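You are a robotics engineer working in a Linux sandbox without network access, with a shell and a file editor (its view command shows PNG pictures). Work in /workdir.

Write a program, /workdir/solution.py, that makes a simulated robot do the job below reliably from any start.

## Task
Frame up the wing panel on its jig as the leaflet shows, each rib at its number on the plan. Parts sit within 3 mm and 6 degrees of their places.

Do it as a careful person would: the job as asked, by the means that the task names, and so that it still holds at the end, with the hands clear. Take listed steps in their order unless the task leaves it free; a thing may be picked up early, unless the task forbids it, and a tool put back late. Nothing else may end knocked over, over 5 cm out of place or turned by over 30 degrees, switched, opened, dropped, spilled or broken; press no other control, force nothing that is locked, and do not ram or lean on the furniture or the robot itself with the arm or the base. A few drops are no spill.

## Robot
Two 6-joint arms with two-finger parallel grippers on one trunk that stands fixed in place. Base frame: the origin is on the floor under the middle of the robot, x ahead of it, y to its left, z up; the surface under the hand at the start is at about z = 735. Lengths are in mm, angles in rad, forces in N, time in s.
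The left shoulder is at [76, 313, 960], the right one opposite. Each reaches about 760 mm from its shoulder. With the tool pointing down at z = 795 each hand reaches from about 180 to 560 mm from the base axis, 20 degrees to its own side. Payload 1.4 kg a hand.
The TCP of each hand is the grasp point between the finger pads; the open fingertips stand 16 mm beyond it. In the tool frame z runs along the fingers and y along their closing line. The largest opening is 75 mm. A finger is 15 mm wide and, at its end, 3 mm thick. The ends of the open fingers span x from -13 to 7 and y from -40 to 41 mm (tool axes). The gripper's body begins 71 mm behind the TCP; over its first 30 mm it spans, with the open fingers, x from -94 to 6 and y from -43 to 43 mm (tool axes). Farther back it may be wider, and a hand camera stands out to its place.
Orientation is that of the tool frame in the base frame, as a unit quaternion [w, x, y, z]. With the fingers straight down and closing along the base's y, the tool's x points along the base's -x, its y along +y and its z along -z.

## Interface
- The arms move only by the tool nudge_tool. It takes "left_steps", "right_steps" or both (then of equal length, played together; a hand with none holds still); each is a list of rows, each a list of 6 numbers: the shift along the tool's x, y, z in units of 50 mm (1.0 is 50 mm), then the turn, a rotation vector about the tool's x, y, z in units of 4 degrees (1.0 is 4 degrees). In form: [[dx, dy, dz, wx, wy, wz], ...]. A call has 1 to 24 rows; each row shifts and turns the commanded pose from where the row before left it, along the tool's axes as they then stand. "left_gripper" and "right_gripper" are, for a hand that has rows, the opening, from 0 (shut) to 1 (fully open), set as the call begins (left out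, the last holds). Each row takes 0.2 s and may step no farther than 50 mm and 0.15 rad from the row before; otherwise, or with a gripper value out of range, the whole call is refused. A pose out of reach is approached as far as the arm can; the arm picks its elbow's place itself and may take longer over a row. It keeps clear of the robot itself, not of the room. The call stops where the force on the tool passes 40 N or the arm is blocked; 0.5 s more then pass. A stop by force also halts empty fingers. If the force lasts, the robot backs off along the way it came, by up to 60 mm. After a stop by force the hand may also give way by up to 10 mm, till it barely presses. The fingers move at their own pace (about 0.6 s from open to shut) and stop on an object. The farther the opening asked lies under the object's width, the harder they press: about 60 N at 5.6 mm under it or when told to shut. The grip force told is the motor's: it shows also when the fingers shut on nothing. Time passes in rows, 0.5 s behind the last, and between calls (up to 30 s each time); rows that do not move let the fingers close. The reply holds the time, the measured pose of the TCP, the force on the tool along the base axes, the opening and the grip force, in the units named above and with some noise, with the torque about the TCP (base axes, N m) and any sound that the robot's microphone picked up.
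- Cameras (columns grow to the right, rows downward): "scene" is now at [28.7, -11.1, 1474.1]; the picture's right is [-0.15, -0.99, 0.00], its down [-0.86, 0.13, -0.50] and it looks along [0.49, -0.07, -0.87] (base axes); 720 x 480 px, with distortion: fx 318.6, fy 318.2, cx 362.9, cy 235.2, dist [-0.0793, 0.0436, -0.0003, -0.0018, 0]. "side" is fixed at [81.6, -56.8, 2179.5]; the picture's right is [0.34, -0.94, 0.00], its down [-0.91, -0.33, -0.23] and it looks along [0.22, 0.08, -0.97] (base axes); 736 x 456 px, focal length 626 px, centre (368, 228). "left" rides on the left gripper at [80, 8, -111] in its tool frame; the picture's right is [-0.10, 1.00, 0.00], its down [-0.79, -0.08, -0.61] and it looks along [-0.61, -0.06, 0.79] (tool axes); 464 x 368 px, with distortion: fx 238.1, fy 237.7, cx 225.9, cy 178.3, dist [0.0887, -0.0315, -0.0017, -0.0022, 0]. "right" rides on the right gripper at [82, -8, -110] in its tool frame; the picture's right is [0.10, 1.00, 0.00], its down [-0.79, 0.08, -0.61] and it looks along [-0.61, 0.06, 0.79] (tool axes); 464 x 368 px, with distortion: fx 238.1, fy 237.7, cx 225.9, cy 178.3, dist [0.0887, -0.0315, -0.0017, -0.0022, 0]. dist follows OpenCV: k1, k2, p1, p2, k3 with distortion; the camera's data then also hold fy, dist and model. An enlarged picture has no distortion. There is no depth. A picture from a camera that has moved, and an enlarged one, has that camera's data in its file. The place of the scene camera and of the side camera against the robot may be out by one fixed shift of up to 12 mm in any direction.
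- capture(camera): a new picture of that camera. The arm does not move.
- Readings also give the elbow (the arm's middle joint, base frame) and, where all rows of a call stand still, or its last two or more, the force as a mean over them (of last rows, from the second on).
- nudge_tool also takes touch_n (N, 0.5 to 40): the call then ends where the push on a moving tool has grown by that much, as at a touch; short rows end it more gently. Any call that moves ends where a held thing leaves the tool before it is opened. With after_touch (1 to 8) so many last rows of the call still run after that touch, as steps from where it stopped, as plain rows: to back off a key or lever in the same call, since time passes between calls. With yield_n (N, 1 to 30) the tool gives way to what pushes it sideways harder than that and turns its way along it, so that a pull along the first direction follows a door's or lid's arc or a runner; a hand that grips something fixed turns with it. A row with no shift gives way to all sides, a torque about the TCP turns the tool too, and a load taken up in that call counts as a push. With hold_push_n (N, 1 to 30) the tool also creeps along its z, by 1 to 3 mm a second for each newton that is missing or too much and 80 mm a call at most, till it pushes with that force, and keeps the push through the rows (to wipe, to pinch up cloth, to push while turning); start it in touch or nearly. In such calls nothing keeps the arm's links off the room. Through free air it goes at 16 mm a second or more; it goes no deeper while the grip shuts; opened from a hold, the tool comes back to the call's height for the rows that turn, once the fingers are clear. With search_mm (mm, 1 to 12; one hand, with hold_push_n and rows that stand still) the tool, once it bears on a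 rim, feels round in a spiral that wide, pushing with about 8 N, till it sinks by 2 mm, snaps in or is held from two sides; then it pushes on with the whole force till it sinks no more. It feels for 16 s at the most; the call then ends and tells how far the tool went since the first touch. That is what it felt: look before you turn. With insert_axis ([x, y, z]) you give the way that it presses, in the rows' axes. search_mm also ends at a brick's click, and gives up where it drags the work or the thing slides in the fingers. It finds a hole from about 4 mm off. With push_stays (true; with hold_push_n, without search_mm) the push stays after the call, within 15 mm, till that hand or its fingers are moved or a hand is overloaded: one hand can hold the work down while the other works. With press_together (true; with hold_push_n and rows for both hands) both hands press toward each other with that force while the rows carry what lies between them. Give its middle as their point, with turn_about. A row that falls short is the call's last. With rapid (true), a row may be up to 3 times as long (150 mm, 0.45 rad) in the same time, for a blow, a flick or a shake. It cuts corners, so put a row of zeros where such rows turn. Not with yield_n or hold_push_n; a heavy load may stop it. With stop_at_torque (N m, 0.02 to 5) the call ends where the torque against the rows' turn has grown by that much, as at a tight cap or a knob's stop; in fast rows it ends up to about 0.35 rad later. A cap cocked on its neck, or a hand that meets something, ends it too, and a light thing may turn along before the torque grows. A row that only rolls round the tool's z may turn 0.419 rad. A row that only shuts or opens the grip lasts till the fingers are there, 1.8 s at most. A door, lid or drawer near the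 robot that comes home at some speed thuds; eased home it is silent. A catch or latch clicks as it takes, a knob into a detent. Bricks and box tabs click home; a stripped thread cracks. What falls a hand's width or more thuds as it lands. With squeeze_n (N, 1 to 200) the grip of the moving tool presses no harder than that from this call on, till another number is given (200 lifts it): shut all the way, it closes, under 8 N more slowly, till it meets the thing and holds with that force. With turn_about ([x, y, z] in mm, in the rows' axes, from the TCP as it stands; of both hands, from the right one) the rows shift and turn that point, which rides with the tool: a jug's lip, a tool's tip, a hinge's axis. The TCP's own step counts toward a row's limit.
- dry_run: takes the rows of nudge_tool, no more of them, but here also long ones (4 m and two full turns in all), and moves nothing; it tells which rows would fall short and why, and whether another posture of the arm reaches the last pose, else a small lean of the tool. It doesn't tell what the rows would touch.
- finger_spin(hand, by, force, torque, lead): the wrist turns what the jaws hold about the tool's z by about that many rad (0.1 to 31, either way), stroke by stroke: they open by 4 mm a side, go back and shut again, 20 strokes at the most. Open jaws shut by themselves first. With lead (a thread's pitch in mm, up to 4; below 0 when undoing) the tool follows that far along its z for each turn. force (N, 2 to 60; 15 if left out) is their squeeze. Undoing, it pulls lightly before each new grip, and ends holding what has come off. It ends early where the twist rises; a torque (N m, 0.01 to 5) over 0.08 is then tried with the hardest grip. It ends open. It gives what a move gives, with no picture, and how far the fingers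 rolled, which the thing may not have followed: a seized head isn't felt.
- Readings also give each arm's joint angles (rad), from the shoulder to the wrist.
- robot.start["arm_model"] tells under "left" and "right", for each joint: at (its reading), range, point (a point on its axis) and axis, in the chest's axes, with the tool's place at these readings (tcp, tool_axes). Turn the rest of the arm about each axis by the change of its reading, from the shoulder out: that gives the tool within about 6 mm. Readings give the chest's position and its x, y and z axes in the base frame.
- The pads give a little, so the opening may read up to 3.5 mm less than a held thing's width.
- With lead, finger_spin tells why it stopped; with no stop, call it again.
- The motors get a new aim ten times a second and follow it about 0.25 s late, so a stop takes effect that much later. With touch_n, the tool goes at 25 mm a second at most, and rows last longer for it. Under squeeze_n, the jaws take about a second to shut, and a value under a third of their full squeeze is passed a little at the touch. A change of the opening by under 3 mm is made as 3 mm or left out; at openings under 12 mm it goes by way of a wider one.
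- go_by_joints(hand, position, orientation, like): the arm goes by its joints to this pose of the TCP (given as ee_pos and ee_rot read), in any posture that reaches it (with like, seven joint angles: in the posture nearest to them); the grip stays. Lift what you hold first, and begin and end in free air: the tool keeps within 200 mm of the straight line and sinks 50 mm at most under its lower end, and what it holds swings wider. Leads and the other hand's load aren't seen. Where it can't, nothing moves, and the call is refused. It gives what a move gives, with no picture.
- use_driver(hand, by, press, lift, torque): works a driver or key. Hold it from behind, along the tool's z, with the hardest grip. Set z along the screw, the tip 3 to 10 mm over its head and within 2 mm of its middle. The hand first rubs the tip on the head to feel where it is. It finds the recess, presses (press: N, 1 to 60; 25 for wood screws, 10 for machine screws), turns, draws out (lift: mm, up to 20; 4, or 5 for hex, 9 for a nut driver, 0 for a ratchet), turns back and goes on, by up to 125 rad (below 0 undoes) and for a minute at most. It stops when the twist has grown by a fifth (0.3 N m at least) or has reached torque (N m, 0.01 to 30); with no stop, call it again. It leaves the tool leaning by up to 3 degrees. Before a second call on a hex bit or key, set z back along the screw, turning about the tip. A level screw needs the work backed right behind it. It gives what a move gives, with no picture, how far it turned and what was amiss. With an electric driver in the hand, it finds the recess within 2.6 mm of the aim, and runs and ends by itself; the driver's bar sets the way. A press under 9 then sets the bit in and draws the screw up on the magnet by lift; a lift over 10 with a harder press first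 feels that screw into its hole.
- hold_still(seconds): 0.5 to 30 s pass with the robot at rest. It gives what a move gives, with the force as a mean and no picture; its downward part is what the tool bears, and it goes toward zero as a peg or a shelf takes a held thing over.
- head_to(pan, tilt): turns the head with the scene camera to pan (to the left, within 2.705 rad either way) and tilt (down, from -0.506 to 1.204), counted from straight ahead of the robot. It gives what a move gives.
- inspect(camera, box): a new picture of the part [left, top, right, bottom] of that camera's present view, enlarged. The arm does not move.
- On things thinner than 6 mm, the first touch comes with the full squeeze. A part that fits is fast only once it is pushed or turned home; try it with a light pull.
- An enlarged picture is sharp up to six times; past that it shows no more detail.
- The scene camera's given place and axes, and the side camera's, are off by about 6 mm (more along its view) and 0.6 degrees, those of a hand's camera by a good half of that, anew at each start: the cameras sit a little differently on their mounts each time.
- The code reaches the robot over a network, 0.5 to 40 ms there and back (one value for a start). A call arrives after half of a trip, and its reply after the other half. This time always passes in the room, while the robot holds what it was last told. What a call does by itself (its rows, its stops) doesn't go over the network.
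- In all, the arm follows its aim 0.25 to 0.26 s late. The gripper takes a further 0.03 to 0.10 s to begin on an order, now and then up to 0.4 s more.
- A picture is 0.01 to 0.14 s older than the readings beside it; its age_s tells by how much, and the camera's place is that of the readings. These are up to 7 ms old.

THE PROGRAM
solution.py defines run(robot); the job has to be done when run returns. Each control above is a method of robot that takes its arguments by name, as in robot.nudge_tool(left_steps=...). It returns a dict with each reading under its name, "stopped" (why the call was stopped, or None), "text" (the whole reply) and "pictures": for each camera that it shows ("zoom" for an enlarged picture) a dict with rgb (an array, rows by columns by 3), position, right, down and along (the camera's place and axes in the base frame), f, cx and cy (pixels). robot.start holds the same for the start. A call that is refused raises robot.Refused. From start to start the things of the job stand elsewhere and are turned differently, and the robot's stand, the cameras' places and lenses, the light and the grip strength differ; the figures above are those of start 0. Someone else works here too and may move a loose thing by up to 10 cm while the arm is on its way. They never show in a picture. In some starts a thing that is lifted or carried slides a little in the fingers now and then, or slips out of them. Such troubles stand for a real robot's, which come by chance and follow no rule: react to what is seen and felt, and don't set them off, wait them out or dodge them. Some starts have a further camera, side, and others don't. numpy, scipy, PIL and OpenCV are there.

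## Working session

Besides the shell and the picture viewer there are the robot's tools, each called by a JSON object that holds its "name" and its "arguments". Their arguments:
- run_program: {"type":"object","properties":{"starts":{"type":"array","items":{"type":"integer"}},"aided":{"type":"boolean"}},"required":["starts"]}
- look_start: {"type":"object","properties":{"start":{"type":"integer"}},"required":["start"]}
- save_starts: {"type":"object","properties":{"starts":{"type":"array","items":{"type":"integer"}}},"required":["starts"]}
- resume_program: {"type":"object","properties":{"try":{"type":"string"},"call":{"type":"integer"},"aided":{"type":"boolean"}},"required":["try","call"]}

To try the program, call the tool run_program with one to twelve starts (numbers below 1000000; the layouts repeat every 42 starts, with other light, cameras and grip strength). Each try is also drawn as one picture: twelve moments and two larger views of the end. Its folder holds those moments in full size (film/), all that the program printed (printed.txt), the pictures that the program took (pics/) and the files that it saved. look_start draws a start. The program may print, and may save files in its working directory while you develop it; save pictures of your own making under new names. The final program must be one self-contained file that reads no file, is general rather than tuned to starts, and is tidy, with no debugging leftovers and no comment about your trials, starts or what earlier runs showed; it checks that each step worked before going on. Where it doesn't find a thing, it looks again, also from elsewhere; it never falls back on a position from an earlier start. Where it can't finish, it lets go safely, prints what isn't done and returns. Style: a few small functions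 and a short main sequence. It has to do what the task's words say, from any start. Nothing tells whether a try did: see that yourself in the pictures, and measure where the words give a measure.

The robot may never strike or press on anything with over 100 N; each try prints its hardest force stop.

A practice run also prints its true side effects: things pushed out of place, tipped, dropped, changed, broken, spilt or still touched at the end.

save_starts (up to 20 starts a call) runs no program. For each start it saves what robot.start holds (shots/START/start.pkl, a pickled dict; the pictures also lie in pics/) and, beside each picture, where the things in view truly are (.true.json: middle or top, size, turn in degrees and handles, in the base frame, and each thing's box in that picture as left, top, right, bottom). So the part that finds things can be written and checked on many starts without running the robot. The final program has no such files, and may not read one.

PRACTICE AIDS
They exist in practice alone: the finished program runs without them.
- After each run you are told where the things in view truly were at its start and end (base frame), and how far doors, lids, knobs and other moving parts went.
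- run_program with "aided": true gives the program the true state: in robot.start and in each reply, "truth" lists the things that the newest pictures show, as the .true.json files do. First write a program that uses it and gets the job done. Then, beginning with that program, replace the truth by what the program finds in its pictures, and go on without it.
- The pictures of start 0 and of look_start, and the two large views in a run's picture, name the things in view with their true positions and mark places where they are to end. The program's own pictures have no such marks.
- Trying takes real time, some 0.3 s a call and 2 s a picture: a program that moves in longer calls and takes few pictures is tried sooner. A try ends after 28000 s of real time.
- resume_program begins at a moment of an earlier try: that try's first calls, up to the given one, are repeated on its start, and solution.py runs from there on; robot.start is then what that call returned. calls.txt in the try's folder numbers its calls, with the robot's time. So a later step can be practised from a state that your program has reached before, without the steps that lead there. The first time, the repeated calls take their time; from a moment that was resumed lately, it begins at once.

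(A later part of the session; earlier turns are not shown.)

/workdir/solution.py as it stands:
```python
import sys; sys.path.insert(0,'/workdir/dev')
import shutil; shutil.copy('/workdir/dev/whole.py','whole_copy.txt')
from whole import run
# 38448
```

```bash
cd /workdir; cat src/c_vision*
```

```text
from b_shapes import *
# ---------------------------------------------------------------- fitting shapes to pictures

LINE = 3
RANDOM = np.random.default_rng(0)


def camera_pose(picture):
    return from_axes(picture["position"], [picture[k] for k in ("right", "down", "along")])


def enlarged(robot, camera, pose, points):
    """A new picture, from the camera at this pose, that just takes in these points (or everything)."""
    points = np.array([[-9, -9, 1], [9, 9, 1.]]) if points is None else carry(inv(pose), points)
    told = robot.start["pictures"][camera]
    size = np.array(told["rgb"].shape[1::-1])
    uv = np.clip(points[:, :2] / np.maximum(points[:, 2:], 1) * told["f"] + (told["cx"], told["cy"]), 0, size)
    half = size / 2 * np.clip((np.ptp(uv, axis=0) / size).max(), 0.2, 1)
    middle = np.clip((uv.min(0) + uv.max(0)) / 2, half, size - half)
    area = np.clip(np.r_[middle - half, middle + half], 0, np.r_[size, size])
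    return robot.inspect(camera=camera, box=area.tolist())["pictures"]["zoom"]


def padded(points, margin):
    """The points, each moved by the margin along every axis, either way."""
    return (np.reshape(points, (-1, 1, 3)) + margin * np.r_[np.eye(3), -np.eye(3)]).reshape(-1, 3)


class View:
    """An undistorted picture and the pose of its camera."""

    def __init__(self, picture, pose):
        self.rgb, self.pose = picture["rgb"].astype(np.float32), pose
        self.f, self.centre = picture["f"], np.array([picture["cx"], picture["cy"]]) - 0.5
        self.size = np.array(self.rgb.shape[1::-1])

    def project(self, points):
        p = carry(inv(self.pose), points)
        return p[..., :2] / np.maximum(p[..., 2:], 1) * self.f + self.centre

    def on_plane(self, uv, height):
        """The points at this height that are seen at these pixels."""
        rays = np.insert((uv - self.centre) / self.f, 2, 1, -1) @ self.pose[:3, :3].T
        return self.pose[:3, 3] + rays * (height - self.pose[2, 3]) / rays[..., 2:]

    def around(self, points, margin):
        """The part of this view around these points."""
        uv, part = self.project(points), copy.copy(self)
        low = np.clip(uv.min(0) - margin, 0, self.size - 16).astype(int)
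        high = np.clip(uv.max(0) + margin, low + 16, self.size).astype(int)
        part.rgb, part.centre, part.size = self.rgb[low[1]:high[1], low[0]:high[0]], self.centre - low, high - low
        return part

    def inside(self, uv, margin):
        return ((uv > margin) & (uv < self.size - 1 - margin)).all(-1)

    def motion(self, points, pivot):
        """How the points move in the picture with each shift and turn about the pivot."""
        axes = pivot[:3, :3].T
        moves = np.concatenate([np.broadcast_to(axes, (len(points), 3, 3)),
                                np.cross(axes, (points - pivot[:3, 3])[:, None])], 1)
        return (self.project(points[:, None] + 1e-4 * moves) - self.project(points)[:, None]) * 1e4


def tones(rgb):
    r, g, b = np.moveaxis(np.log(np.maximum(rgb, 0) + 10), -1, 0)
    return np.stack([(r + g) / 2, r - b, g - r], -1)


def clip_near(face):
    if face[:, 2].min() > 15:
        return face
    kept = []
    for a, b in zip(np.roll(face, 1, 0), face):
        if (a[2] > 15) != (b[2] > 15):
            kept.append(a + (b - a) * (15 - a[2]) / (b[2] - a[2]))
        if b[2] > 15:
            kept.append(b)
    return np.array(kept)


def render(view, things):
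    """The number of the face seen at each pixel, counted through all things; -1 where there is none."""
    seen, nearness = np.full(view.size[::-1], -1), np.zeros(view.size[::-1], np.float32)
    u, v = (((np.arange(n) - c) / view.f).astype(np.float32) for n, c in zip(view.size, view.centre))
    first = 0
    for shape, pose in things:
        local = inv(view.pose) @ pose
        points = carry(local, np.concatenate(shape.faces))
        starts = np.cumsum([0] + [len(f) for f in shape.faces])
        normals = shape.normals @ local[:3, :3].T
        reach = (normals * points[starts[:-1]]).sum(1)
        beyond = np.c_[points[:, :2] < points[:, 2:] * (u[0], v[0]), points[:, :2] > points[:, 2:] * (u[-1], v[-1])]
        for k in np.flatnonzero((reach < -1e-3) & ~np.logical_and.reduceat(beyond, starts[:-1]).any(1)):
            face = clip_near(points[starts[k]:starts[k + 1]])
            if len(face) < 3:
                continue
            uv = face[:, :2] / face[:, 2:] * view.f + view.centre
            (u0, v0), (u1, v1) = np.maximum(uv.min(0), 0).astype(int), np.minimum(uv.max(0) + 2, view.size).astype(int)
            if u0 < u1 and v0 < v1:
                mask = cv2.fillPoly(np.zeros((v1 - v0, u1 - u0), np.uint8),
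                                    [np.round((uv - (u0, v0)) * 16).astype(np.int32)], 1, shift=4)
                a, b, c = (normals[k] / reach[k]).astype(np.float32)
                near = a * u[u0:u1] + (b * v[v0:v1, None] + c)
                front = (mask > 0) & (near > nearness[v0:v1, u0:u1])
                nearness[v0:v1, u0:u1][front], seen[v0:v1, u0:u1][front] = near[front], first + k
        first += len(shape.faces)
    return seen


def features(view, things, others):
    """Visible edge and line points of the things, as rows of: point, picture normal, tone, weight."""
    seen = render(view, things + others)
    starts = np.cumsum([0] + [len(shape.faces) for shape, _ in things + others])
    patch = np.concatenate([s.patch + k for (s, _), k in zip(things + others, starts)] + [[-1]])
    normals = np.concatenate([s.normals @ pose[:3, :3].T for s, pose in things + others] + [[Z]])
    looks = np.concatenate([s.looks for s, _ in things + others] + [[UNKNOWN]])
    looks[:, 0] += 0.9 * (np.maximum(normals[:, 2], 0) - 1)
    rows = [np.zeros((0, 7))]
    for (shape, pose), first in zip(things, starts):
        for marks in (shape.edges, shape.lines):
            points = carry(pose, marks[:, :3])
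            uv = view.project(points)
            across = unit(view.project(points + 0.1 * marks[:, 3:6] @ pose[:3, :3].T) - uv)[:, ::-1] * (1, -1)
            keep = view.inside(uv, 6) & ((points - view.pose[:3, 3]) @ view.pose[:3, 2] > 20)
            marks, points, uv, across = marks[keep], points[keep], uv[keep], across[keep]
            at = np.round(uv[:, None] + across[:, None] * np.array([-3.5, -1.6, 1.6, 3.5])[:, None]).astype(int)
            beside = seen[at[..., 1], at[..., 0]]
            if marks.shape[1] == 6:
                tone, weight = np.full(len(uv), LINE), 2.0 * (np.abs(looks[beside] - PAPER) < 0.05).all((1, 2))
            else:
                own = marks[:, 6:].astype(int) + first
                facing = (normals[own] * (view.pose[:3, 3] - points)[:, None]).sum(2) > 0
                shown = (patch[beside[:, 1:3], None] == patch[own][:, None]).any(1) & facing
                bare = (beside >= first) & (beside < first + len(shape.faces))
                outline = (facing.sum(1) == 1) & (shown.any(1) | (bare[:, 1] != bare[:, 2]))
                crease = shown.all(1) & (patch[own[:, 0]] != patch[own[:, 1]])
                step = np.nan_to_num(looks[beside[:, 2]] - looks[beside[:, 1]]) * (0.4, 1, 0.9)
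                tone = np.abs(step).argmax(1)
                step = step[np.arange(len(tone)), tone]
                clean = (np.abs(looks[beside[:, ::2]] - looks[beside[:, 1::2]]) < 0.25).all((1, 2))
                weight = (outline | crease) * (np.abs(step) > 0.15) * np.where(clean, 1, 0.2)
                across = across * np.sign(step)[:, None]
            rows.append(np.c_[points, across, tone, weight][weight > 0])
    return np.concatenate(rows)


def candidates(view, rows, reach):
    """For each feature the offsets along its normal where the picture has such an edge, and their weights."""
    uv, across, tone = view.project(rows[:, :3]), rows[:, 3:5], rows[:, 5].astype(int)
    steps = np.arange(-reach - 4, reach + 4.1, 0.5)
    profile = 0
    for slide in (-2.25, -0.75, 0.75, 2.25):
        at = (uv + slide * across[:, ::-1] * (1, -1))[:, None] + steps[:, None] * across[:, None]
        profile += cv2.remap(view.rgb, at.astype(np.float32), None, cv2.INTER_CUBIC, None, cv2.BORDER_REPLICATE) / 4
    toned = tones(gaussian_filter1d(profile, 1.2, 1))
    rise = (toned[:, 10:-2] - toned[:, 2:-10])[np.arange(len(uv)), :, tone % LINE]
    sharp = norm(gaussian_filter1d(profile, 1.6, 1, order=1), axis=2)[:, 6:-6]
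    left, middle, right = toned[:, :-12, 0], toned[:, 6:-6, 0], toned[:, 12:, 0]
    line = (tone == LINE)[:, None]
    peak = np.where(line, (left + right) / 2 - middle, sharp)
    strength = np.where(line, (np.minimum(left, right) - middle - 0.008) / 0.05, np.minimum(rise / 0.15, sharp / 2.5) - 0.2)
    a, b, c = peak[:, :-2], peak[:, 1:-1], peak[:, 2:]
    top = (b > a) & (b >= c)
    offset = steps[7:-7] + 0.25 * (a - c) / np.where(top, a - 2 * b + c, 1e9)
    weight = np.clip(strength[:, 1:-1], 0, 1) * top
    weight *= np.sqrt(np.abs(b) / (np.abs(b * (weight > 0)).max(1, keepdims=True) + 1e-9))
    best = np.argsort(-weight, 1)[:, :3]
    return np.take_along_axis(offset, best, 1), np.take_along_axis(weight, best, 1)


def edge_maps(view, kinds):
    """Half-size maps of how much each place looks like a feature of a kind (tone and one of 16 directions)."""
    toned = tones(cv2.GaussianBlur(view.rgb, (0, 0), 0.9))
    slopes = [cv2.resize(cv2.Sobel(toned, -1, *d), None, fx=0.5, fy=0.5, interpolation=cv2.INTER_AREA) for d in ((1, 0), (0, 1))]
    light, maps = np.ascontiguousarray(toned[..., 0]), []
    for tone, turn in (divmod(kind, 16) for kind in kinds):
        c, s = np.cos(turn * np.pi / 8), np.sin(turn * np.pi / 8)
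        if tone == LINE:
            sides = [np.roll(light, (round(k * s), round(k * c)), (0, 1)) for k in (-3, 3)]
            strength = cv2.resize(np.maximum(np.minimum(*sides) - light, 0), slopes[0].shape[1::-1], interpolation=cv2.INTER_AREA) / 0.04
        else:
            du, dv = slopes[0][..., tone], slopes[1][..., tone]
            strength = (c * du + s * dv - 1.2 * np.abs(s * du - c * dv)) / (0.6, 0.35, 0.3)[tone]
        maps.append(np.clip(strength - 0.2, 0, 1).astype(np.float32))
    return maps


def search(views, found, pivot, spread):
    """The likeliest shift and turn about the pivot, in units of the spread, from coarse to fine."""
    flow = np.concatenate([v.motion(r[:, :3], pivot) for v, r in zip(views, found)]) * spread[:, None]
    rows = np.concatenate(found)
    slope = np.einsum("nkj,nj->nk", flow, rows[:, 3:5])
    lever = ((slope @ inv(slope.T @ slope / len(rows) + 4 * np.eye(6))) * slope).sum(1) * np.sqrt(rows[:, 6]) + 1e-9
    chosen = np.searchsorted(np.cumsum(lever), (np.arange(300) + 0.5) / 300 * lever.sum())
    flow, rows = flow[chosen], rows[chosen]
    source = np.repeat(np.arange(len(views)), [len(r) for r in found])[chosen]
    kind = rows[:, 5].astype(int) * 16 + np.round(np.arctan2(rows[:, 4], rows[:, 3]) * 8 / np.pi).astype(int) % 16
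    pairs, layer = np.unique(np.c_[source, kind], axis=0, return_inverse=True)
    maps = sum((edge_maps(v, pairs[pairs[:, 0] == k, 1]) for k, v in enumerate(views)), [])
    uv = np.concatenate([v.project(r[:, :3]) for v, r in zip(views, found)])[chosen]
    metric = np.einsum("nkj,nlj->kl", flow, flow) / len(flow)
    height, width = np.max([m.shape for m in maps], 0) + 2
    blur, best, scatter = max(np.sqrt(np.trace(metric)) / 5, 1.5), np.zeros((1, 6)), np.eye(6) * 1.3
    while blur > 1.2:
        stack = np.zeros((len(maps), height, width), np.float32)
        for k, m in enumerate(maps):
            soft = cv2.GaussianBlur(m, (0, 0), blur / 2)
            soft = (soft - 0.6 * cv2.blur(soft, (int(3 * blur) | 1,) * 2)) * blur
            stack[k, 1:m.shape[0] + 1, 1:m.shape[1] + 1] = np.minimum(soft, 1)
        for count in (4000, 1500):
            trial = np.r_[best, best[RANDOM.integers(len(best), size=count)] + RANDOM.normal(size=(count, 6)) @ scatter.T]
            at = [np.clip((uv[:, j] + trial @ flow[..., j].T) / 2 + 1.25, 0, n - 1).astype(int) for j, n in enumerate((width, height))]
            score = stack[layer.ravel(), at[1], at[0]].mean(1) - 0.002 * (trial ** 2).sum(1)
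            best = trial[np.argsort(-score)[:25]]
            scatter = np.linalg.cholesky(inv(2 * np.eye(6) + metric / (0.6 * blur) ** 2))
        blur /= 1.8
    return best[0]


class Fit:
    """Moves things about a pivot, within a spread along its axes, till their edges lie on the pictures'.

    move: the change of their poses. support: the share of their edges that was found.
    doubt: what is left of the spread.
    """

    def __init__(self, views, things, others, pivot, spread, wide=True):
        self.args = [(v.rgb.astype(np.uint8), v.pose.copy(), v.f, v.centre) for v in views], things, others, pivot, spread  #DEV
        spread = np.array(spread, float) * (1, 1, 1, DEG, DEG, DEG)
        self.move, self.support, self.doubt, self.count = np.eye(4), 0.0, spread, 0
        state, corners = np.zeros(6), np.concatenate([carry(pose, shape.corners) for shape, pose in things])
        views = [v.around(padded(corners, 3 * spread[:3].max()), 30) for v in views]
        views = [v for v in views if v.size.min() > 20]
        for reach in (None,) * wide + (6, 3):
            here = pivot @ frame(*(state * spread).reshape(2, 3))
            found = [features(v, [(s, self.move @ p) for s, p in things], others) for v in views]
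            used = [(v, r) for v, r in zip(views, found) if len(r) > 3]
            if sum(len(r) for _, r in used) < 15:
                self.support = 0.0
                return
            if reach:
                state = self.refine(used, here, spread, state, reach)
            else:
                state = search(*zip(*used), here, spread)
            self.move = pivot @ frame(*(state * spread).reshape(2, 3)) @ inv(pivot)

    def refine(self, used, pivot, spread, start, reach):
        rows = np.concatenate([r for _, r in used])
        slope = np.concatenate([np.einsum("nkj,nj->nk", v.motion(r[:, :3], pivot), r[:, 3:5]) for v, r in used]) * spread
        offset, strength = (np.concatenate(c) for c in zip(*(candidates(v, r, reach) for v, r in used)))
        step = np.zeros(6)
        for width in np.geomspace(reach / 2, reach / 4, 8):
            belief = strength * np.exp(-0.5 * ((offset - (slope @ step)[:, None]) / width) ** 2)
            belief /= belief.sum(1, keepdims=True) + 0.1
            weight = belief * rows[:, 6:]
            knowledge = slope.T @ (slope * weight.sum(1, keepdims=True)) + np.eye(6)
            step = np.linalg.solve(knowledge, slope.T @ (weight * offset).sum(1) - start)
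        total = slope.T @ (slope * rows[:, 6:]) + np.eye(6)
        lever = ((slope @ inv(total)) * slope).sum(1) * rows[:, 6]
        self.support = lever @ belief.sum(1) / lever.sum()
        self.doubt, self.count = np.sqrt(np.diag(inv(knowledge))) * spread, int(belief.sum())
        self.used, self.belief, self.resid = used, belief.sum(1), (belief * (offset - (slope @ step)[:, None])).sum(1) / (belief.sum(1) + 1e-9)  #DEV
        return start + step
```

```bash
cd /workdir; cat src/d_arm* src/e_bench*
```

```text
from c_vision import *
# ---------------------------------------------------------------- the arms

JOINTS = [0, 1, 3, 4, 5, 6]
FRICTION = np.array([6, 18, 12, 11, 12, 9]) * 1e-3   # how far each joint trails its command
JIG_TOP, FULL_OPENING = 763.0, 75.0
FINGERTIPS = np.array([1.5, 0, 16])
TRAVEL_Z = 85.0
DOWN = frame(turn=np.pi * Y)


class Trouble(Exception):
    """A step did not work."""


def tool_pose(position, yaw=0.0, pitch=0.0, roll=0.0):
    """Fingers down, the camera behind them when facing yaw; with pitch they point ahead, with roll to the right."""
    return frame(position, yaw * DEG * Z) @ frame(turn=-roll * DEG * X) @ frame(turn=-pitch * DEG * Y) @ DOWN


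class Arm:
    """One arm. Poses are true ones in the jig's frame; q is what the joints read."""

    def __init__(self, robot, side):
        self.robot, self.side, self.sign = robot, side, 1 if side == "left" else -1
        model, chest = robot.start["arm_model"][side], np.array(robot.start["chest position"])
        self.at, self.range = (np.array(model[k])[JOINTS] for k in ("at", "range"))
        self.range = self.range + (0.05, -0.05)
        self.range[2, 0] = 0.5    # the elbow stays clear of its straight position
        self.points, self.axes = np.array(model["point"])[JOINTS] + chest, unit(np.array(model["axis"])[JOINTS])
        self.home = from_axes(model["tcp"] + chest, model["tool_axes"])
        self.base, self.errors, self.local = np.eye(4), np.zeros(12), np.eye(4)
        self.held, self.grip = None, np.eye(4)
        self.way, self.ahead, self.runs = np.ones(6), FRICTION, 0
        self.read(robot.start)
        self.aim = self.q
        self.command = self.chain(self.q)[0]
        self.mount = inv(self.command) @ camera_pose(robot.start["pictures"][side])

    def read(self, reply):
        """Takes the joint readings, sharpened by the reading of the tool's pose."""
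        told = frame(reply[self.side + "_ee_pos"], Rotation.from_quat(np.roll(reply[self.side + "_ee_rot"], -1)).as_rotvec())
        q, weight = np.array(reply[self.side + "_joint angles"])[JOINTS], np.repeat((0.01, 1), 3)
        pose, points, axes = self.chain(q)
        slope = np.c_[np.cross(axes, pose[:3, 3] - points), axes] * weight
        self.q = q + np.linalg.solve(slope @ slope.T + np.eye(6), slope @ (gap(pose, told) * weight))
        self.width, self.reply = reply[self.side + "_width"], reply

    def chain(self, q):
        """The tool's pose as the robot reckons it, and the points and axes of the joints."""
        pose, points, axes = np.eye(4), np.zeros((6, 3)), np.zeros((6, 3))
        for j in range(6):
            points[j], axes[j] = carry(pose, self.points[j]), pose[:3, :3] @ self.axes[j]
            link = frame(turn=self.axes[j] * (q[j] - self.at[j]))
            link[:3, 3] = self.points[j] - link[:3, :3] @ self.points[j]
            pose = pose @ link
        return pose @ self.home, points, axes

    def true_angles(self, q, errors):
        """Each joint has an offset, and the shoulder and elbow sag with the arm's reach."""
        sag = np.array([0, np.sin(q[1]), np.sin(q[1] + q[2] - 0.24), 0, 0, 0])
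        return q + errors[:6] + errors[6:] * sag

    def pose(self, q=None):
        return self.local @ self.base @ self.chain(self.true_angles(self.q if q is None else q, self.errors))[0]

    def solve(self, goal, q):
        """Joint readings for a pose, starting from q, and how far they miss it (mm)."""
        weight = np.array([1, 1, 1, 150, 150, 150])
        goal = inv(self.local @ self.base) @ goal
        last = np.inf
        for _ in range(60):
            pose, points, axes = self.chain(self.true_angles(q, self.errors))
            miss = gap(pose, goal) * weight
            if norm(miss) < 0.01 or abs(last - norm(miss)) < 0.003 * norm(miss):
                break
            last = norm(miss)
            slope = np.c_[np.cross(axes, pose[:3, 3] - points), axes].T * weight[:, None]
            step = np.linalg.solve(slope.T @ slope + np.eye(6) * 5 * last, slope.T @ miss)
            q = np.clip(q + step / max(1, 2 * np.abs(step).max()), *self.range.T)
        return q, norm(miss)

    def reach(self, goal):
        """Joint readings for a pose, or None where it is out of reach."""
        x, y, _ = carry(inv(self.base), goal[:3, 3]) - self.points[0]
        if norm(carry(inv(self.base) @ goal, (-44, 0, -240))[:2] - self.points[0, :2]) > 590:
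            return None
        roll = self.yaw(goal) - np.arctan2(y, x)
        q, miss = self.solve(goal, np.array([-self.sign * np.arctan2(y, x), 0.8, 1.4, 0.9, 1.57, self.sign * np.clip(roll, -2, 2)]))
        return q if miss < 0.2 else None

    def yaw(self, pose):
        """The turn of the tool about the vertical, on the branch that the wrist can reach."""
        turn = (pose @ DOWN)[:2, :2]
        x, y, _ = carry(inv(self.base), pose[:3, 3]) - self.points[0]
        outward = np.arctan2(y, x)
        return outward + (np.arctan2(turn[1, 0] - turn[0, 1], np.trace(turn)) - outward + np.pi) % (2 * np.pi) - np.pi

    def send(self, path, opening=None, **options):
        """Commands these joint angles, row by row. Raises Trouble when the arm was stopped."""
        poses = []
        for q in path:
            before = poses[-1] if poses else self.command
            step = gap(before, self.chain(q)[0])
            count = int(max(norm(step[:3]) / 42, norm(step[3:]) / 0.13)) + 1
            poses += [self.chain(self.aim + (q - self.aim) * (k + 1) / count)[0] for k in range(count)]
            self.aim = q
        if opening is not None:
            options[self.side + "_gripper"] = float(np.clip(opening / FULL_OPENING, 0, 1))
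        for first in range(0, len(poses), 24):
            rows = []
            for pose in poses[first:first + 24]:
                rows.append((twist(inv(self.command) @ pose) / ([50] * 3 + [4 * DEG] * 3)).tolist())
                self.command = pose
            self.read(self.robot.nudge_tool(**{self.side + "_steps": rows}, **options))
            if self.reply["stopped"] or "out of reach" in self.reply["text"]:
                note('SHORT', [line for line in self.reply['text'].split('\n') if 'reach' in line or 'stop' in line].__repr__())  #DEV
                why = self.reply["stopped"] or "fell short"
                self.restart()
                raise Trouble(f"the {self.side} arm {why}")

    def restart(self):
        """After a move that was cut short, makes the place where the arm stands its command."""
        told = {key: self.reply[f"{self.side}_{name}"]
                for key, name in (("position", "ee_pos"), ("orientation", "ee_rot"), ("like", "joint angles"))}
        self.aim, self.command, self.runs = self.q, self.chain(self.q)[0], 0
        if not self.reply["stopped"]:
            self.read(self.robot.go_by_joints(hand=self.side, **told))

    def line(self, start, goal, q, step=30.0):
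        """Joint readings along the straight way between two poses."""
        ends = []
        for pose in (start, goal):
            yaw = self.yaw(pose)
            ends.append(np.r_[twist(pose @ DOWN @ frame(turn=-yaw * Z)), yaw])
        change = ends[1] - ends[0]
        count, path = int(max(norm(change[:3]) / step, norm(change[3:]) / 0.11)) + 1, []
        for k in range(count):
            at = ends[0] + change * (k + 1) / count
            q = self.solve(frame(at[:3], at[3:6]) @ frame(turn=at[6] * Z) @ DOWN, q)[0]
            path.append(q)
        return path

    def lead(self, path):
        """Commands that make the joints follow a path in spite of their friction."""
        commands, before, ahead = [], self.q, self.aim - self.q
        for q in path:
            ahead = np.clip(ahead + 8 * (q - before), -FRICTION, FRICTION)
            commands.append(q + ahead)
            before = q
        return commands

    def go(self, *goals, step=30.0, opening=None):
        """Moves in straight lines through the poses."""
        path, start = [self.q], self.pose()
        if norm(gap(start, goals[-1])[:3]) > 60:
            self.runs = 0
        for goal in goals:
            path += self.line(start, goal, path[-1], step)
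            start = goal
        commands = self.lead(path[1:])
        self.send(commands + commands[-1:] * 2, opening)

    def travel(self, goal, opening=None):
        """Goes up, across and down to a pose."""
        start = self.pose()
        height = max(TRAVEL_Z, min(start[2, 3], goal[2, 3]))
        self.go(*(frame(max(height - p[2, 3], 0) * Z) @ p for p in (start, goal)), goal, opening=opening)

    def park(self, out=460.0, up=240.0):
        """Goes aside, clear of the mat."""
        self.travel(self.base @ tool_pose((250, self.sign * out, JIG_TOP + up), self.sign * 20))
        self.local = np.eye(4)

    def settle(self, goal, tolerance=np.inf):
        """Comes to a nearby pose with a slow run-up from above, so that every joint stops on a known side of its play.

        The joints stick and slip, so it tries again till the fingertips, or the foot of what they hold, are close enough.
        """
        q, miss = self.solve(goal, self.q)
        if miss > 1:
            raise Trouble(f"the {self.side} arm cannot reach that pose")
        way = np.ones(6)
        way[1:4] = np.sign(self.solve(frame(-2 * Z) @ goal, q)[0] - q + 1e-9)[1:4]
        if not self.runs or (way != self.way).any():
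            self.way, self.ahead, self.runs = way, way * FRICTION, 0
        points, weight = (carry(self.grip, self.held.foot), (1, 1, 0.3)) if self.held else ([FINGERTIPS], (0.7, 0.7, 1))
        for attempt in range(16):
            self.send([q + self.ahead - 3.6 * way * FRICTION * left for left in np.r_[1, 1, np.linspace(1, 0, 7), 0]])
            self.runs += 1
            self.ahead = np.clip(self.ahead + max(0.8 / self.runs, 0.25) * (q - self.q), -3 * FRICTION, 3 * FRICTION)
            error = norm((carry(self.pose(), points) - carry(goal, points)) * weight, axis=1).max()
            if error < tolerance * (1 + attempt / 16):
                break
        note('      settle', attempt + 1, error, deg(gap(goal, self.pose())))  #DEV

    def lower(self, start, depth):
        """Goes straight down from the pose it has settled at."""
        ahead = self.aim - self.q
        path = self.line(start, frame(-depth * Z) @ start, self.q, step=2.5)
        self.send([q + ahead for q in path + path[-1:]])
        note('      lower', deg(gap(frame(-depth * Z) @ start, self.pose())), self.reply[self.side + '_contact_force'])  #DEV

    def fingers(self, opening):
        self.send([self.aim] * 4, opening)

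    def look(self, points=None):
        """A view of these points from the hand's camera."""
        return View(enlarged(self.robot, self.side, self.pose() @ self.mount, points), self.pose() @ self.mount)

    def body(self):
        return hand_shape(self.width), self.pose()

    def find_fingertips(self, background):
        """Corrects the camera's place on the hand by where it sees the open fingertips."""
        tips = fingertip_shape(self.width)
        view = self.look(padded(carry(self.pose(), tips.corners), 12))
        fit = Fit([view], [(tips, self.pose())], background, self.pose(), [4, 3, 4, 0.05, 0.05, 0.05])
        note('fingertips', fit.support, twist(inv(self.pose()) @ fit.move @ self.pose()), fit=fit)  #DEV
        if fit.support < 0.5:
            raise Trouble(f"the {self.side} fingertips are not seen")
        self.mount = inv(fit.move @ self.pose()) @ view.pose

    def calibrate(self, sightings, base, mount):
        """Fits the joints' errors, the base's place and the camera's turn to (q, camera pose) pairs."""
        self.local = np.eye(4)
        spread = np.r_[[0.06] * 6, [0.02] * 6, 8, 8, 4, 0.002, 0.002, 0.015, 0.008, 0.008, 0.008]

        def adopt(state):
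            x = state * spread
            turn = frame(FINGERTIPS, x[18:]) @ frame(-FINGERTIPS)
            self.errors, self.base, self.mount = x[:12], frame(x[12:15], x[15:18]) @ base, turn @ mount
            misses = [gap(self.pose(q) @ self.mount, seen) * (1, 1, 1, 200, 200, 200) for q, seen in sightings]
            return np.r_[np.ravel(misses), state]

        left = adopt(least_squares(adopt, np.zeros(len(spread)), loss="soft_l1", f_scale=2.0).x)
        if len(sightings) > 5: note('calibrated', self.errors * 1000, left[-9:], '\n', left[:-21].reshape(-1, 6))  #DEV


from d_arm import *
# ---------------------------------------------------------------- the kit and the bench

CALIBRATION_POSES = [((-20, 100, 130), 0, 0, 0), ((-20, 120, 60), -70, 15, 0), ((0, 150, 60), 10, 25, 0),
                     ((-50, 40, 70), -20, 0, 15), ((10, 10, 60), -45, 25, -15), ((-40, 150, 70), 40, -10, 0),
                     ((-60, 60, 50), -100, 10, 0)]


class Part:
    """A part that is long along its own x and is taken by its two sides.

    place: where it belongs. grasp: where the fingertips go, in its own frame. entry: how far above its place
    it first meets something. floor: how low the fingertips may go there. pose: where it was last seen.
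    """

    def __init__(self, name, shape, place, grasp, entry, floor=0.0):
        self.name, self.shape, self.place, self.grasp = name, shape, place, np.array(grasp, float)
        self.entry, self.floor, self.pose, self.done = entry, floor, None, False
        low, high = shape.corners.min(0), shape.corners.max(0)
        (self.length, self.width, self.height), self.middle = high - low, (low + high) / 2
        self.foot = shape.corners[shape.corners[:, 2] < 0.1]
        self.long, self.reversible = self.length > 300, name == "top spar"
        self.opening = min(1.2 * self.width + 19, FULL_OPENING)

    def off(self, pose, goal):
        """The largest distance of its foot from the goal: sideways, and in height."""
        error = carry(pose, self.foot) - carry(goal, self.foot)
        return np.abs(error[:, :2]).max(), np.abs(error[:, 2]).max()

    def stretch(self, pose, start, end):
        """Its corners, with the ends cut off at these places along it."""
        return carry(pose, np.clip(self.shape.corners, (start, -np.inf, -np.inf), (end, np.inf, np.inf)))


def kit():
    """The parts in the leaflet's order."""
    def spanwise(x, y, yaw, z=0.0, slope=0.0):
        return frame((x, y, z), yaw * DEG * Z) @ frame(turn=slope * Y)

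    return [
        Part("leading edge", strip_shape(192.2, 4.5, 0.049, (9.3, 17.45), (6.7, 12.6)),
             spanwise(leading(6) - 4.5, 5.8, -87.18), (0, 0, 3), 12.4),
        Part("trailing edge", strip_shape(193.06, 10.94, -0.105, (7.15, 2), (7.15, 2)),
             spanwise(trailing(6) + 11, 5.8, -96.03), (0, 0, -2), 12.4),
        Part("spar web", web_shape(), spanwise(SPAR_X, 9.9, -90), (-14, 0, 4), 12.4),
        *(Part(f"rib W{k + 1}", rib_shape(k), frame((SPAR_X, station(k), 0)), (14, 0, rib_height(k) - 9), web_height(station(k)))
          for k in range(9)),
        Part("top spar", Shape().plate(box(-3, 3, 0, 6, 0.75), 0, -186, 186, ORANGE),
             spanwise(SPAR_X, 11.7, -90, web_height(11.7), 0.0202), (-21, 0, 0.5), 6),
        Part("tip block", tip_shape(), frame((-17.93, -173.05, 0)), (0, -23.5, 7.5), 17.5, floor=17)]


def greenness(view):
    toned = tones(cv2.blur(view.rgb, (3, 3)))
    return ((toned[..., 2] > 0.22) & (toned[..., 2] + toned[..., 1] > 0.05)).astype(np.uint8)


def mat_outline(view):
    """The outline in the picture of the largest green surface."""
    green = cv2.morphologyEx(greenness(view), cv2.MORPH_OPEN, np.ones((3, 3), np.uint8))
    joined = cv2.morphologyEx(green, cv2.MORPH_CLOSE, np.ones((15, 15), np.uint8))
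    hulls = [cv2.convexHull(c)[:, 0] for c in cv2.findContours(joined, cv2.RETR_EXTERNAL, cv2.CHAIN_APPROX_SIMPLE)[0]]
    if not hulls or max(map(cv2.contourArea, hulls)) < 0.05 * green.size:
        raise Trouble("the green mat is not in view")
    return max(hulls, key=cv2.contourArea)


def mat_shape(view):
    outline = cv2.approxPolyDP(mat_outline(view), 2, True)[:, 0]
    return Shape().plate(view.on_plane(outline, MAT_Z)[:, :2], 2, MAT_Z - 2, MAT_Z - 0.5, MAT)


def patches(view):
    """Outlines of the bright things that lie on the mat, the largest first."""
    mat = cv2.erode(cv2.fillPoly(np.zeros(view.size[::-1], np.uint8), [mat_outline(view)], 1), np.ones((3, 3), np.uint8)) > 0
    toned = tones(view.rgb)
    light, warm, green = np.moveaxis(toned - np.median(toned[mat & (toned[..., 2] > 0.22)], 0), -1, 0)
    bright = mat & (green < -0.22) & (warm + np.maximum(light, 0) > 0.56)
    outlines = cv2.findContours(bright.astype(np.uint8), cv2.RETR_EXTERNAL, cv2.CHAIN_APPROX_NONE)[0]
    return sorted((o[:, 0].astype(np.float32) for o in outlines if len(o) > 50), key=cv2.contourArea, reverse=True)


def lie(view, outline, height):
    """The length of an outline on the plane at this height, and its two poses there."""
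    middle, sides, turn = cv2.minAreaRect(view.on_plane(outline, height)[:, :2].astype(np.float32))
    turn += 90 * (sides[1] > sides[0])
    return max(sides), [frame((*middle, height), (turn + flip) * DEG * Z) for flip in (0, 180)]


class Bench:
    """What is known of the jig, the parts and the two arms, in the jig's frame."""

    def __init__(self, robot):
        self.robot, self.jig, self.parts = robot, jig_shape(), kit()
        self.arms = [Arm(robot, side) for side in ("left", "right")]
        self.eye, self.known = frame(-JIG_TOP * Z), False    # eye: what corrects the head camera's told pose
        self.head, self.mat = np.eye(4), None
        for arm in self.arms:
            arm.base = self.eye

    def other(self, arm):
        return self.arms[arm is self.arms[0]]

    def built(self, but=None):
        """The jig and the parts that are in place."""
        return [(self.jig, np.eye(4))] + [(p.shape, p.pose) for p in self.parts if p.done and p is not but]

    def loose(self, but=None):
        return [(p.shape, p.pose) for p in self.parts if not p.done and p.pose is not None and p is not but]

    def backdrop(self):
        """The mat and the hands."""
        return [(self.mat, np.eye(4))] + [arm.body() for arm in self.arms]

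    def head_view(self, points=None):
        picture = enlarged(self.robot, "scene", self.eye @ self.head, points)
        self.head = camera_pose(picture)
        return View(picture, self.eye @ self.head)

    def survey(self):
        """Finds the jig and the loose parts with the head's camera."""
        for arm in self.arms:
            arm.park()
        for part in self.parts:
            part.pose = part.pose if part.done else None
        whole = self.head_view()
        view = self.head_view(padded(whole.on_plane(mat_outline(whole), MAT_Z), 20))
        outlines = patches(view)
        if not outlines:
            raise Trouble("nothing is seen on the mat")
        self.mat = mat_shape(view)
        self.find_jig(view, outlines[0])
        view.pose = self.eye @ self.head
        self.mat = mat_shape(view)
        self.find_parts(view, outlines[1:])

    def find_jig(self, overview, outline):
        view = self.head_view(padded(overview.on_plane(outline, 0), 15))
        spread = [6, 6, 0.01, 0.01, 0.01, 1.5] if self.known else [6, 6, 12, 1, 1, 1.5]
        guesses = [pose @ frame(turn=np.pi / 2 * Z) for pose in lie(overview, outline, 0)[1]]
        fits = [Fit([view], [(s, guess @ p) for s, p in self.built()], [(self.mat, frame(-30 * Z))], guess, spread) for guess in guesses]
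        fit, guess = max(zip(fits, guesses), key=lambda pair: pair[0].support)
        note('jig', [f.support for f in fits], twist(fit.move @ guess), fit=fit)  #DEV
        if fit.support < 0.4:
            raise Trouble("the jig is not found")
        change = inv(fit.move @ guess)
        level = frame(turn=np.arctan2(change[1, 0], change[0, 0]) * Z)
        level[:3, 3] = carry(change, view.pose[:3, 3]) - carry(level, view.pose[:3, 3])
        self.eye, self.known = change @ self.eye, True
        for arm in self.arms:
            arm.base = level @ arm.base

    def find_parts(self, overview, outlines):
        """Tries each loose part on each outline of about its length, and pairs them off by how well they fit."""
        low, high = self.mat.corners.min(0), self.mat.corners.max(0)
        tiles = [self.head_view(padded(low + (high - low) * (x, y, 1), 130))
                 for x in (0.25, 0.8) for y in (0.125, 0.375, 0.625, 0.875)]
        wanted, others = [p for p in self.parts if not p.done], self.built() + self.backdrop()
        support, poses = np.zeros((len(wanted), len(outlines))), {}
        for (i, part), (j, outline) in itertools.product(enumerate(wanted), enumerate(outlines)):
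            for rest in (MAT_Z, RAIL_Z)[:1 + part.long]:
                length, guesses = lie(overview, outline, rest + part.height / 2)
                guesses = [guess for guess in guesses if not part.reversible or guess[:3, 0] @ part.place[:3, 0] > 0]
                for guess in guesses if -9 < length - part.length < 18 else []:
                    pose = guess @ frame(-part.middle)
                    fit = Fit(tiles, [(part.shape, pose)], others, guess, [4, 4, 0.7, 0.2, 0.2, 400 / part.length])
                    if fit.support > support[i, j]:
                        support[i, j], poses[i, j] = fit.support, fit.move @ pose
        note('parts\n', support)  #DEV
        for i, j in zip(*linear_sum_assignment(-support)):
            if support[i, j] > 0.45:
                wanted[i].pose = poses[i, j]
                note(wanted[i].name, support[i, j], deg(twist(poses[i, j])))  #DEV

    def stands(self, part):
        """Poses on free mat for a part, with room for the fingers; those between the arms come first."""
        for arm in self.arms:
            arm.park()
        view = self.head_view(self.mat.corners)
        cells = np.dstack(np.mgrid[180:700:2, -560:560:2, 0:1][..., 0])
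        spots = carry(self.arms[0].base, cells) * (1, 1, 0) + MAT_Z * Z
        free = cv2.remap(greenness(view), view.project(spots).astype(np.float32), None, cv2.INTER_NEAREST)
        room = cv2.erode(2 * cv2.distanceTransform(free, cv2.DIST_L2, 5), np.ones((1, int(part.length - part.width) // 2)))
        room -= part.width / 2
        cost = np.where(room > 12, norm(cells - (300, 0, 0), axis=2) - 20 * np.minimum(room, 22), np.inf)
        while cost.min() < np.inf:
            spot = spots[np.unravel_index(cost.argmin(), cost.shape)]
            cost[norm(spots - spot, axis=2) < 50] = np.inf
            for yaw in (90, -90):
                yield frame(spot, yaw * DEG * Z) @ frame(-part.middle * (1, 1, 0))

    def register(self, arm, view, things, others, shift, turn):
        """Corrects a hand's view, and that hand's pose, by things whose places are known."""
        fit = Fit([view], things, others + self.backdrop(), view.pose, [shift] * 3 + [turn] * 3)
        note('   register', fit.support, fit.count, deg(twist(inv(view.pose) @ inv(fit.move) @ view.pose)), fit=fit)  #DEV
        if fit.support < 0.35:
            raise Trouble(f"the {arm.side} hand does not see what it should")
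        view.pose, arm.local = inv(fit.move) @ view.pose, inv(fit.move) @ arm.local

    def calibrate(self, arm):
        """Learns where the fingertips and the hand's camera truly are, from views of the jig."""
        sightings, base = [], arm.base
        for (x, y, z), yaw, pitch, roll in CALIBRATION_POSES:
            goal = tool_pose((x, arm.sign * y, z), arm.sign * yaw, pitch, arm.sign * roll)
            if arm.reach(goal) is None:
                continue
            arm.go(goal, opening=FULL_OPENING)
            arm.settle(goal)
            if not sightings:
                arm.find_fingertips(self.built() + [(self.mat, np.eye(4))])
                mount = arm.mount
            view = arm.look()
            self.register(arm, view, self.built(), [], *((12, 3) if len(sightings) < 2 else (4, 1)))
            sightings.append((arm.q, view.pose))
            arm.calibrate(sightings, base, mount)
        arm.park()

    def locate(self, part, arm):
        """Measures a loose part from the hand above it."""
        view = arm.look()
        self.register(arm, view, self.built() + self.loose(), [], 3, 0.6)
        pivot = part.pose @ frame(part.grasp)
        fit = Fit([view], [(part.shape, part.pose)], self.built() + self.loose(part) + self.backdrop(), pivot, [2, 2, 0.3, 0.2, 0.1, 1])
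        note('  locate', fit.support, fit.count, deg(twist(inv(pivot) @ fit.move @ pivot)), 'doubt', deg(fit.doubt), fit=fit)  #DEV
        if fit.support < 0.45:
            raise Trouble(f"the {part.name} is not where it was")
        part.pose = fit.move @ part.pose

    def close_up(self, hand, part, pose, start, end):
        """A hand's view of a stretch of a part and of its place."""
        view = hand.look(padded(np.r_[part.stretch(pose, start, end), part.stretch(part.place, start, end)], 20))
        self.register(hand, view, self.built(), self.loose(part) + [(part.shape, pose)], 2.5, 0.5)
        return view

    def sight(self, part, arm, viewpoints, spread):
        """Measures a part over the jig from the hand that brought it, and from the other one at its viewpoints."""
        pose, helper = arm.pose() @ arm.grip if arm.held else part.pose, self.other(arm)
        tips, camera = carry(inv(pose), [arm.pose()[:3, 3], (arm.pose() @ arm.mount)[:3, 3]])[:, 0]
        views = [self.close_up(arm, part, pose, *sorted((tips, camera)))]
        pose = arm.pose() @ arm.grip if arm.held else pose
        for viewpoint in sorted(viewpoints, key=lambda viewpoint: norm(viewpoint - helper.pose())):
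            if norm(viewpoint - helper.pose()) > 15:
                helper.travel(viewpoint, opening=FULL_OPENING)
                arm.read(helper.reply)
            along = np.clip(carry(inv(pose), viewpoint[:3, 3])[0], -130, 130) if part.long else part.middle[0]
            views.append(self.close_up(helper, part, pose, along - 80, along + 80))
            if arm.held:    # the holding arm creeps meanwhile
                views[-1].pose = pose @ inv(arm.pose() @ arm.grip) @ views[-1].pose
        pivot = pose @ frame((tips, *part.middle[1:]))
        fit = Fit(views, [(part.shape, pose)], self.built() + self.loose(part) + self.backdrop(), pivot, spread)
        note('  sight', part.name, fit.support, fit.count, 'moved', deg(twist(inv(pivot) @ fit.move @ pivot)), 'doubt', deg(fit.doubt), fit=fit)  #DEV
        if fit.support < 0.4:
            raise Trouble(f"the {part.name} is not where it should be")
        part.pose = fit.move @ pose
        if arm.held:
            arm.grip = arm.grip @ inv(pose) @ part.pose
        note('  at', deg(gap(part.place, part.pose)), truth=True)  #DEV
```

```bash
cd /workdir; cat src/f_job*; cat dev/mk.sh; cat dev/devlog.py
```

```text
from e_bench import *
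# ---------------------------------------------------------------- picking and placing


def grips(part, rough):
    """Ways to hold a part, as its pose in the tool's frame, each with a cost that grows with the tool's lean.

    Rough ones are only good for fetching it.
    """
    shifts, skews, pitches, rolls = (0,), (0,), (5, 15, 25, 33), (0,)
    if part.long:
        shifts, rolls = (0, 45, -45, 90, -90), range(-36, 37, 6)
    elif part.width < 10:
        rolls = range(-20, 21, 5)
    elif rough:
        skews, pitches = (0, 20, -20, 30, -30), (5, 15, 25, 33, 42)
    ways = []
    for shift, skew, yaw, pitch, roll in itertools.product(shifts, skews, (0, 180), pitches, rolls):
        tips = part.grasp + shift * X - part.width / 4 * abs(np.sin(roll * DEG)) * Z
        ways.append((abs(shift) / 4 + abs(skew) + (pitch - 5) / 2 + 3 * abs(roll),
                     inv(tool_pose(tips, yaw + skew, pitch, roll) @ frame(-FINGERTIPS))))
    return sorted(ways, key=lambda way: way[0])


def can_hold(arm, grip, pose):
    """Whether the arm reaches a part at this pose with some room to spare, and can lift it."""
    tool = pose @ inv(grip)
    outward = unit((tool[:3, 3] - carry(arm.base, arm.points[0])) * (1, 1, 0))
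    return all(arm.reach(frame(6 * outward + up * Z) @ tool) is not None for up in (30, 0))


def gripped(part, grip):
    """The grip once the fingers have shut: they centre a part, and square a narrow one."""
    pivot = carry(grip, (carry(inv(grip), FINGERTIPS)[0], *part.middle[1:]))
    turn = np.cross(grip[:3, 1], Y * np.sign(grip[1, 1]))
    turn = unit(turn) * np.arcsin(norm(turn)) * (part.width < 10)
    return frame(pivot * (1, 0, 1), turn) @ frame(-pivot) @ grip


def best_move(arms, part, start, goal):
    """The cheapest (cost, arm, grip) that takes a part from one pose to another; the cost is infinite if none does."""
    for cost, grip in grips(part, rough=goal is not part.place):
        for arm in arms:
            if can_hold(arm, grip, start) and can_hold(arm, gripped(part, grip), goal):
                return cost, arm, grip
    return np.inf, None, None


def plan(bench, part):
    """The arm, grip and goal of a part's next move: to its place, or to a stand from where it can be taken there."""
    arms = sorted(bench.arms, key=lambda arm: -arm.sign * carry(inv(arm.base), part.place[:3, 3])[1])
    best = *best_move(arms, part, part.pose, part.place), part.place
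    if best[0] > 30 and not part.long:
        for count, stand in zip(range(40), bench.stands(part)):
            if count > 5 and best[1] is not None:
                break
            onward = 30 + best_move(arms, part, stand, part.place)[0]
            if onward < best[0]:
                cost, arm, grip = best_move(arms, part, part.pose, stand)
                best = min(best, (cost + onward, arm, grip, stand), key=lambda move: move[0])
    if best[1] is None:
        raise Trouble(f"the {part.name} is out of reach")
    note('plan', part.name, best[0], best[1].side, deg(twist(inv(best[2]) @ DOWN)), deg(twist(best[3])))  #DEV
    return best[1:]


def pick(bench, part, arm, grip):
    """Looks at a part from just above it, takes it and lifts it."""
    def above(height):
        return frame(height * Z) @ part.pose @ inv(grip)

    clear = part.height - part.grasp[2] + 12
    arm.travel(above(clear), opening=part.opening)
    arm.settle(above(clear))
    bench.locate(part, arm)
    arm.go(above(8), step=8)
    arm.settle(above(0), 1.3)
    arm.fingers(0)
    note('  closed', arm.width, arm.reply[arm.side + '_finger_force'], deg(twist(inv(grip) @ inv(arm.pose()) @ part.pose)))  #DEV
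    if not part.width - 3.8 < arm.width < 1.2 * part.width + 6:
        raise Trouble(f"the {part.name} is not between the fingers")
    part.home = part.pose
    arm.held, arm.grip = part, gripped(part, inv(arm.pose()) @ part.pose)
    arm.go(frame(25 * Z) @ arm.pose(), step=5)


def let_go(arm, part):
    arm.fingers(part.opening)
    arm.held = None
    arm.go(frame(25 * Z) @ arm.pose(), step=6)


def set_down(bench, part, arm, stand):
    """Stands a held part on the mat."""
    hover = frame(8 * Z) @ stand @ inv(arm.grip)
    arm.travel(frame(10 * Z) @ hover)
    arm.settle(hover, tolerance=2)
    arm.lower(hover, 10)
    part.pose = stand
    let_go(arm, part)


def viewpoint(helper, taken, points, yaws, backs):
    """A pose from which the free hand's camera sees one of these points, well clear of the room taken by the other hand."""
    for point, back, pitch, yaw in itertools.product(points, backs, (25, 32), yaws):
        goal = tool_pose((*point[:2], 70), -helper.sign * yaw)
        goal = tool_pose(carry(goal, back * X), -helper.sign * yaw, pitch)
        room = carry(goal, hand_shape(FULL_OPENING).corners)
        if (helper.sign * room[:, 1]).min() > (helper.sign * taken[:, 1]).max() + 35 and helper.reach(goal) is not None:
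            return goal
    raise Trouble(f"the {helper.side} hand cannot see the jig")


def viewpoints(helper, part, grip):
    """Where the free hand looks at a part's place from: its side, and for a long one also its end."""
    taken = carry(part.place @ inv(grip), hand_shape(part.opening).corners)
    if not part.long:
        return [viewpoint(helper, taken, [carry(part.place, part.grasp)], (80, 60), range(150, 331, 20))]
    points = [carry(part.place, -helper.sign * out * X) for out in (160, 190, 220, 250)]
    return [viewpoint(helper, taken, points, (15, 35), (40, 70, 100)), viewpoint(helper, taken, points, (90, 75, 60), (40, 70))]


def place(bench, part, arm):
    """Lines a held part up just above its place, lowers it, and lets go once it is down."""
    def above(height):
        return frame(height * Z) @ part.place @ inv(arm.grip)

    hover, posts = part.entry + 2.5, viewpoints(bench.other(arm), part, arm.grip)
    arm.travel(above(hover + 12))
    for attempt in range(4):
        arm.settle(above(hover + (4 if attempt else 10)), 2.5)
        bench.sight(part, arm, posts, [3, 1, 3, 6 if part.long else 2, 2, 1] if not attempt else [1, 1, 1, 2, 1, 0.5])
        arm.settle(above(hover), 0.6)
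        tips = carry(above(0), fingertip_shape(arm.width).corners)[:, 2].min()
        rest = max(part.floor - tips, 0)
        arm.lower(above(hover), hover - rest + (1 if part.floor else 4))
        bench.sight(part, arm, posts, [1.5, 1, 2, 1.5, 1.5, 0.5])
        aside, height = part.off(part.pose, frame(rest * Z) @ part.place)
        note('  down off', aside, height, 'rest', rest)  #DEV
        if aside < (1.3 if rest > 5 else 2.5) and height < 3.5:
            break
        arm.go(frame(hover * Z) @ arm.pose(), step=5)
    else:
        raise Trouble(f"the {part.name} does not go in")
    let_go(arm, part)
    bench.sight(part, arm, posts, [1, 1, 1 + rest, 1.5, 1, 0.5])
    aside, height = part.off(part.pose, part.place)
    part.done = aside < 2.5 and height < 2.5
    note('PLACED', part.name, part.done, aside, height)  #DEV


def move(bench, part):
    """Takes a part to its place, or to a stand on the way there."""
    if part.pose is None:
        bench.survey()
    if part.pose is None:
        raise Trouble(f"the {part.name} is not found")
    arm, grip, goal = plan(bench, part)
    bench.other(arm).park(400, 130)
    arm.local = np.eye(4)
    pick(bench, part, arm, grip)
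    if goal is part.place:
        place(bench, part, arm)
    else:
        set_down(bench, part, arm, goal)


def recover(bench, part):
    """Empties the hands after a step that did not work."""
    for arm in bench.arms:
        if arm.held and arm.width > 0.3:
            stands = [] if part.long else itertools.islice(bench.stands(part), 16)
            set_down(bench, part, arm, next((stand for stand in stands if can_hold(arm, arm.grip, stand)), part.home))
        elif arm.width < 1 or arm.held:
            let_go(arm, part)
    part.pose = None


def build(bench, part):
    """Tries till a part is in its place."""
    for _ in range(4):
        try:
            move(bench, part)
        except Trouble as trouble:
            print(f"{part.name}: {trouble}")
            recover(bench, part)
        if part.done:
            return
    raise Trouble(f"the {part.name} is not in its place")


def run(robot):
    robot = spy(robot)  #DEV
    bench = Bench(robot)
    robot.head_to(pan=0.0, tilt=1.05)
    bench.survey()
    for arm in bench.arms:
        bench.calibrate(arm)
    finish(bench)


def finish(bench):
    for part in bench.parts:
        if not part.done:
            checkpoint(bench, part.name)  #DEV
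            try:
                build(bench, part)
            except Trouble as trouble:
                print(trouble)
    for arm in bench.arms:
        arm.park()
#!/bin/bash
# makes solution.py one file from src/, with the log lines kept (dev) or dropped (final)
cd /workdir
python3 - "$@" <<'P'
import sys,glob,re
mode=sys.argv[1] if len(sys.argv)>1 else 'dev'
out=''
for f in sorted(glob.glob('src/[a-z]_*.py')):
    for l in open(f):
        if re.match(r'from [a-z]_\w+ import \*',l): continue
        if '#DEV' in l and mode=='final': continue
        out+=l
if mode!='final': out="import sys; sys.path.insert(0,'/workdir/dev')\n"+out
if mode=='resume': out+="\n\ndef run(robot):\n    finish(resume(robot,'/workdir/runs/%s/dbg/%s.pkl'))\n"%(sys.argv[2],sys.argv[3])
if mode=='extra': out+='\n\n'+open(sys.argv[2]).read()
if mode=='final': open('solution.py','w').write(out)
else:
    open('dev/whole.py','w').write(out)
    open('solution.py','w').write("import sys; sys.path.insert(0,'/workdir/dev')\nimport shutil; shutil.copy('/workdir/dev/whole.py','whole_copy.txt')\nfrom whole import run\n# %d\n"%(hash(out)%100000))
P
import numpy as np, cv2, os, pickle, time
np.set_printoptions(precision=2,suppress=True,linewidth=220)
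N=[0]; T0=time.time(); SAVE=[True]
def deg(t): return np.array(t)*[1,1,1,57.3,57.3,57.3]
def overlay(fit,s=1.5,gamma=.8):
    out=[];k=0
    for v,r in getattr(fit,'used',[]):
        im=cv2.resize((255*(v.rgb/255)**gamma).astype(np.uint8),None,fx=s,fy=s,interpolation=cv2.INTER_CUBIC)
        for p,b,w in zip(v.project(r[:,:3]),fit.belief[k:k+len(r)],r[:,6]):
            cv2.circle(im,tuple(np.round(((p+.5)*s-.5)*16).astype(int)),12,((0,160,0) if w>.5 else (0,200,255)) if b>.5 else (255,0,0),-1,cv2.LINE_AA,4)
        k+=len(r); out.append(im)
    return out
CUR=[None]; SEEN={}
def note(*a,fit=None,truth=False):
    tag=''
    if truth and CUR[0] in SEEN and 'wing jig' in SEEN: tag='true '+str(SEEN[CUR[0]]-SEEN['wing jig']*[1,1,0,0,0]-[0,0,763,0,0])
    if fit is not None:
        N[0]+=1; tag='[f%d]'%N[0]
        if SAVE[0]:
            os.makedirs('dbg',exist_ok=True)
            pickle.dump(getattr(fit,'args',None),open('dbg/f%d.pkl'%N[0],'wb'))
    print(*[('%.2f'%x if isinstance(x,(float,np.floating)) else np.array(x) if isinstance(x,list) else x) for x in a],tag,flush=True)
def checkpoint(bench,tag):
    r=bench.robot
    CUR[0]={'leading edge':'leading edge strip','trailing edge':'trailing edge strip','spar web':'slotted spar web','tip block':'wing tip block'}.get(tag,tag.replace('rib W','rib'))
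    if not SAVE[0]: return
    os.makedirs('dbg',exist_ok=True)
    for o in [bench]+bench.arms: o.robot=None
    pickle.dump((bench,r.start),open('dbg/%s.pkl'%tag.replace(' ','_'),'wb'))
    for o in [bench]+bench.arms: o.robot=r
    print('== checkpoint',tag,'calls',r._n,'robot time',max(a.reply['time'] for a in bench.arms),'real %.0f cpu %.0f'%(time.time()-T0,time.process_time()),flush=True)
def resume(robot,path):
    bench,start=pickle.load(open(path,'rb'))
    class R:
        def __getattr__(s,k): return getattr(robot,k)
    r=R(); r.start=start; r.Refused=robot.Refused
    for o in [bench]+bench.arms: o.robot=r
    return bench
class spy:
    def __init__(s,robot,start=None):
        s._r=robot; s.start=start or robot.start; s.Refused=robot.Refused; s._seen=SEEN; s._n=0
    def __getattr__(s,k):
        f=getattr(s._r,k)
        def call(**a):
            r=f(**a); s._n+=1
            for t in r.get('truth') or []:
                key=t['name'] if t['name']!='numbered rib' else 'rib%d'%(1+round((152-max(t['size']))/7))
                v=np.array(t['centre']+[t['yaw'],t['tilt']]); o=s._seen.get(key); s._seen[key]=v
                if o is not None:
                    d=v-o; d[3]=(d[3]+180)%360-180
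                    if np.abs(d).max()>1.5 and key not in ('green project board',CUR[0]): print('        TRUTH',key,v,'change',d)
            if r.get('stopped'): print('        STOPPED',r['stopped'])
            if 'sound' in r['text'].lower() or 'heard' in r['text'].lower(): print('        SOUND',[l for l in r['text'].split('\n') if 'sound' in l.lower() or 'heard' in l.lower()])
            return r
        return call
def resume(robot,path):
    bench,start=pickle.load(open(path,'rb'))
    r=spy(robot,start)
    for o in [bench]+bench.arms: o.robot=r
    return bench
```

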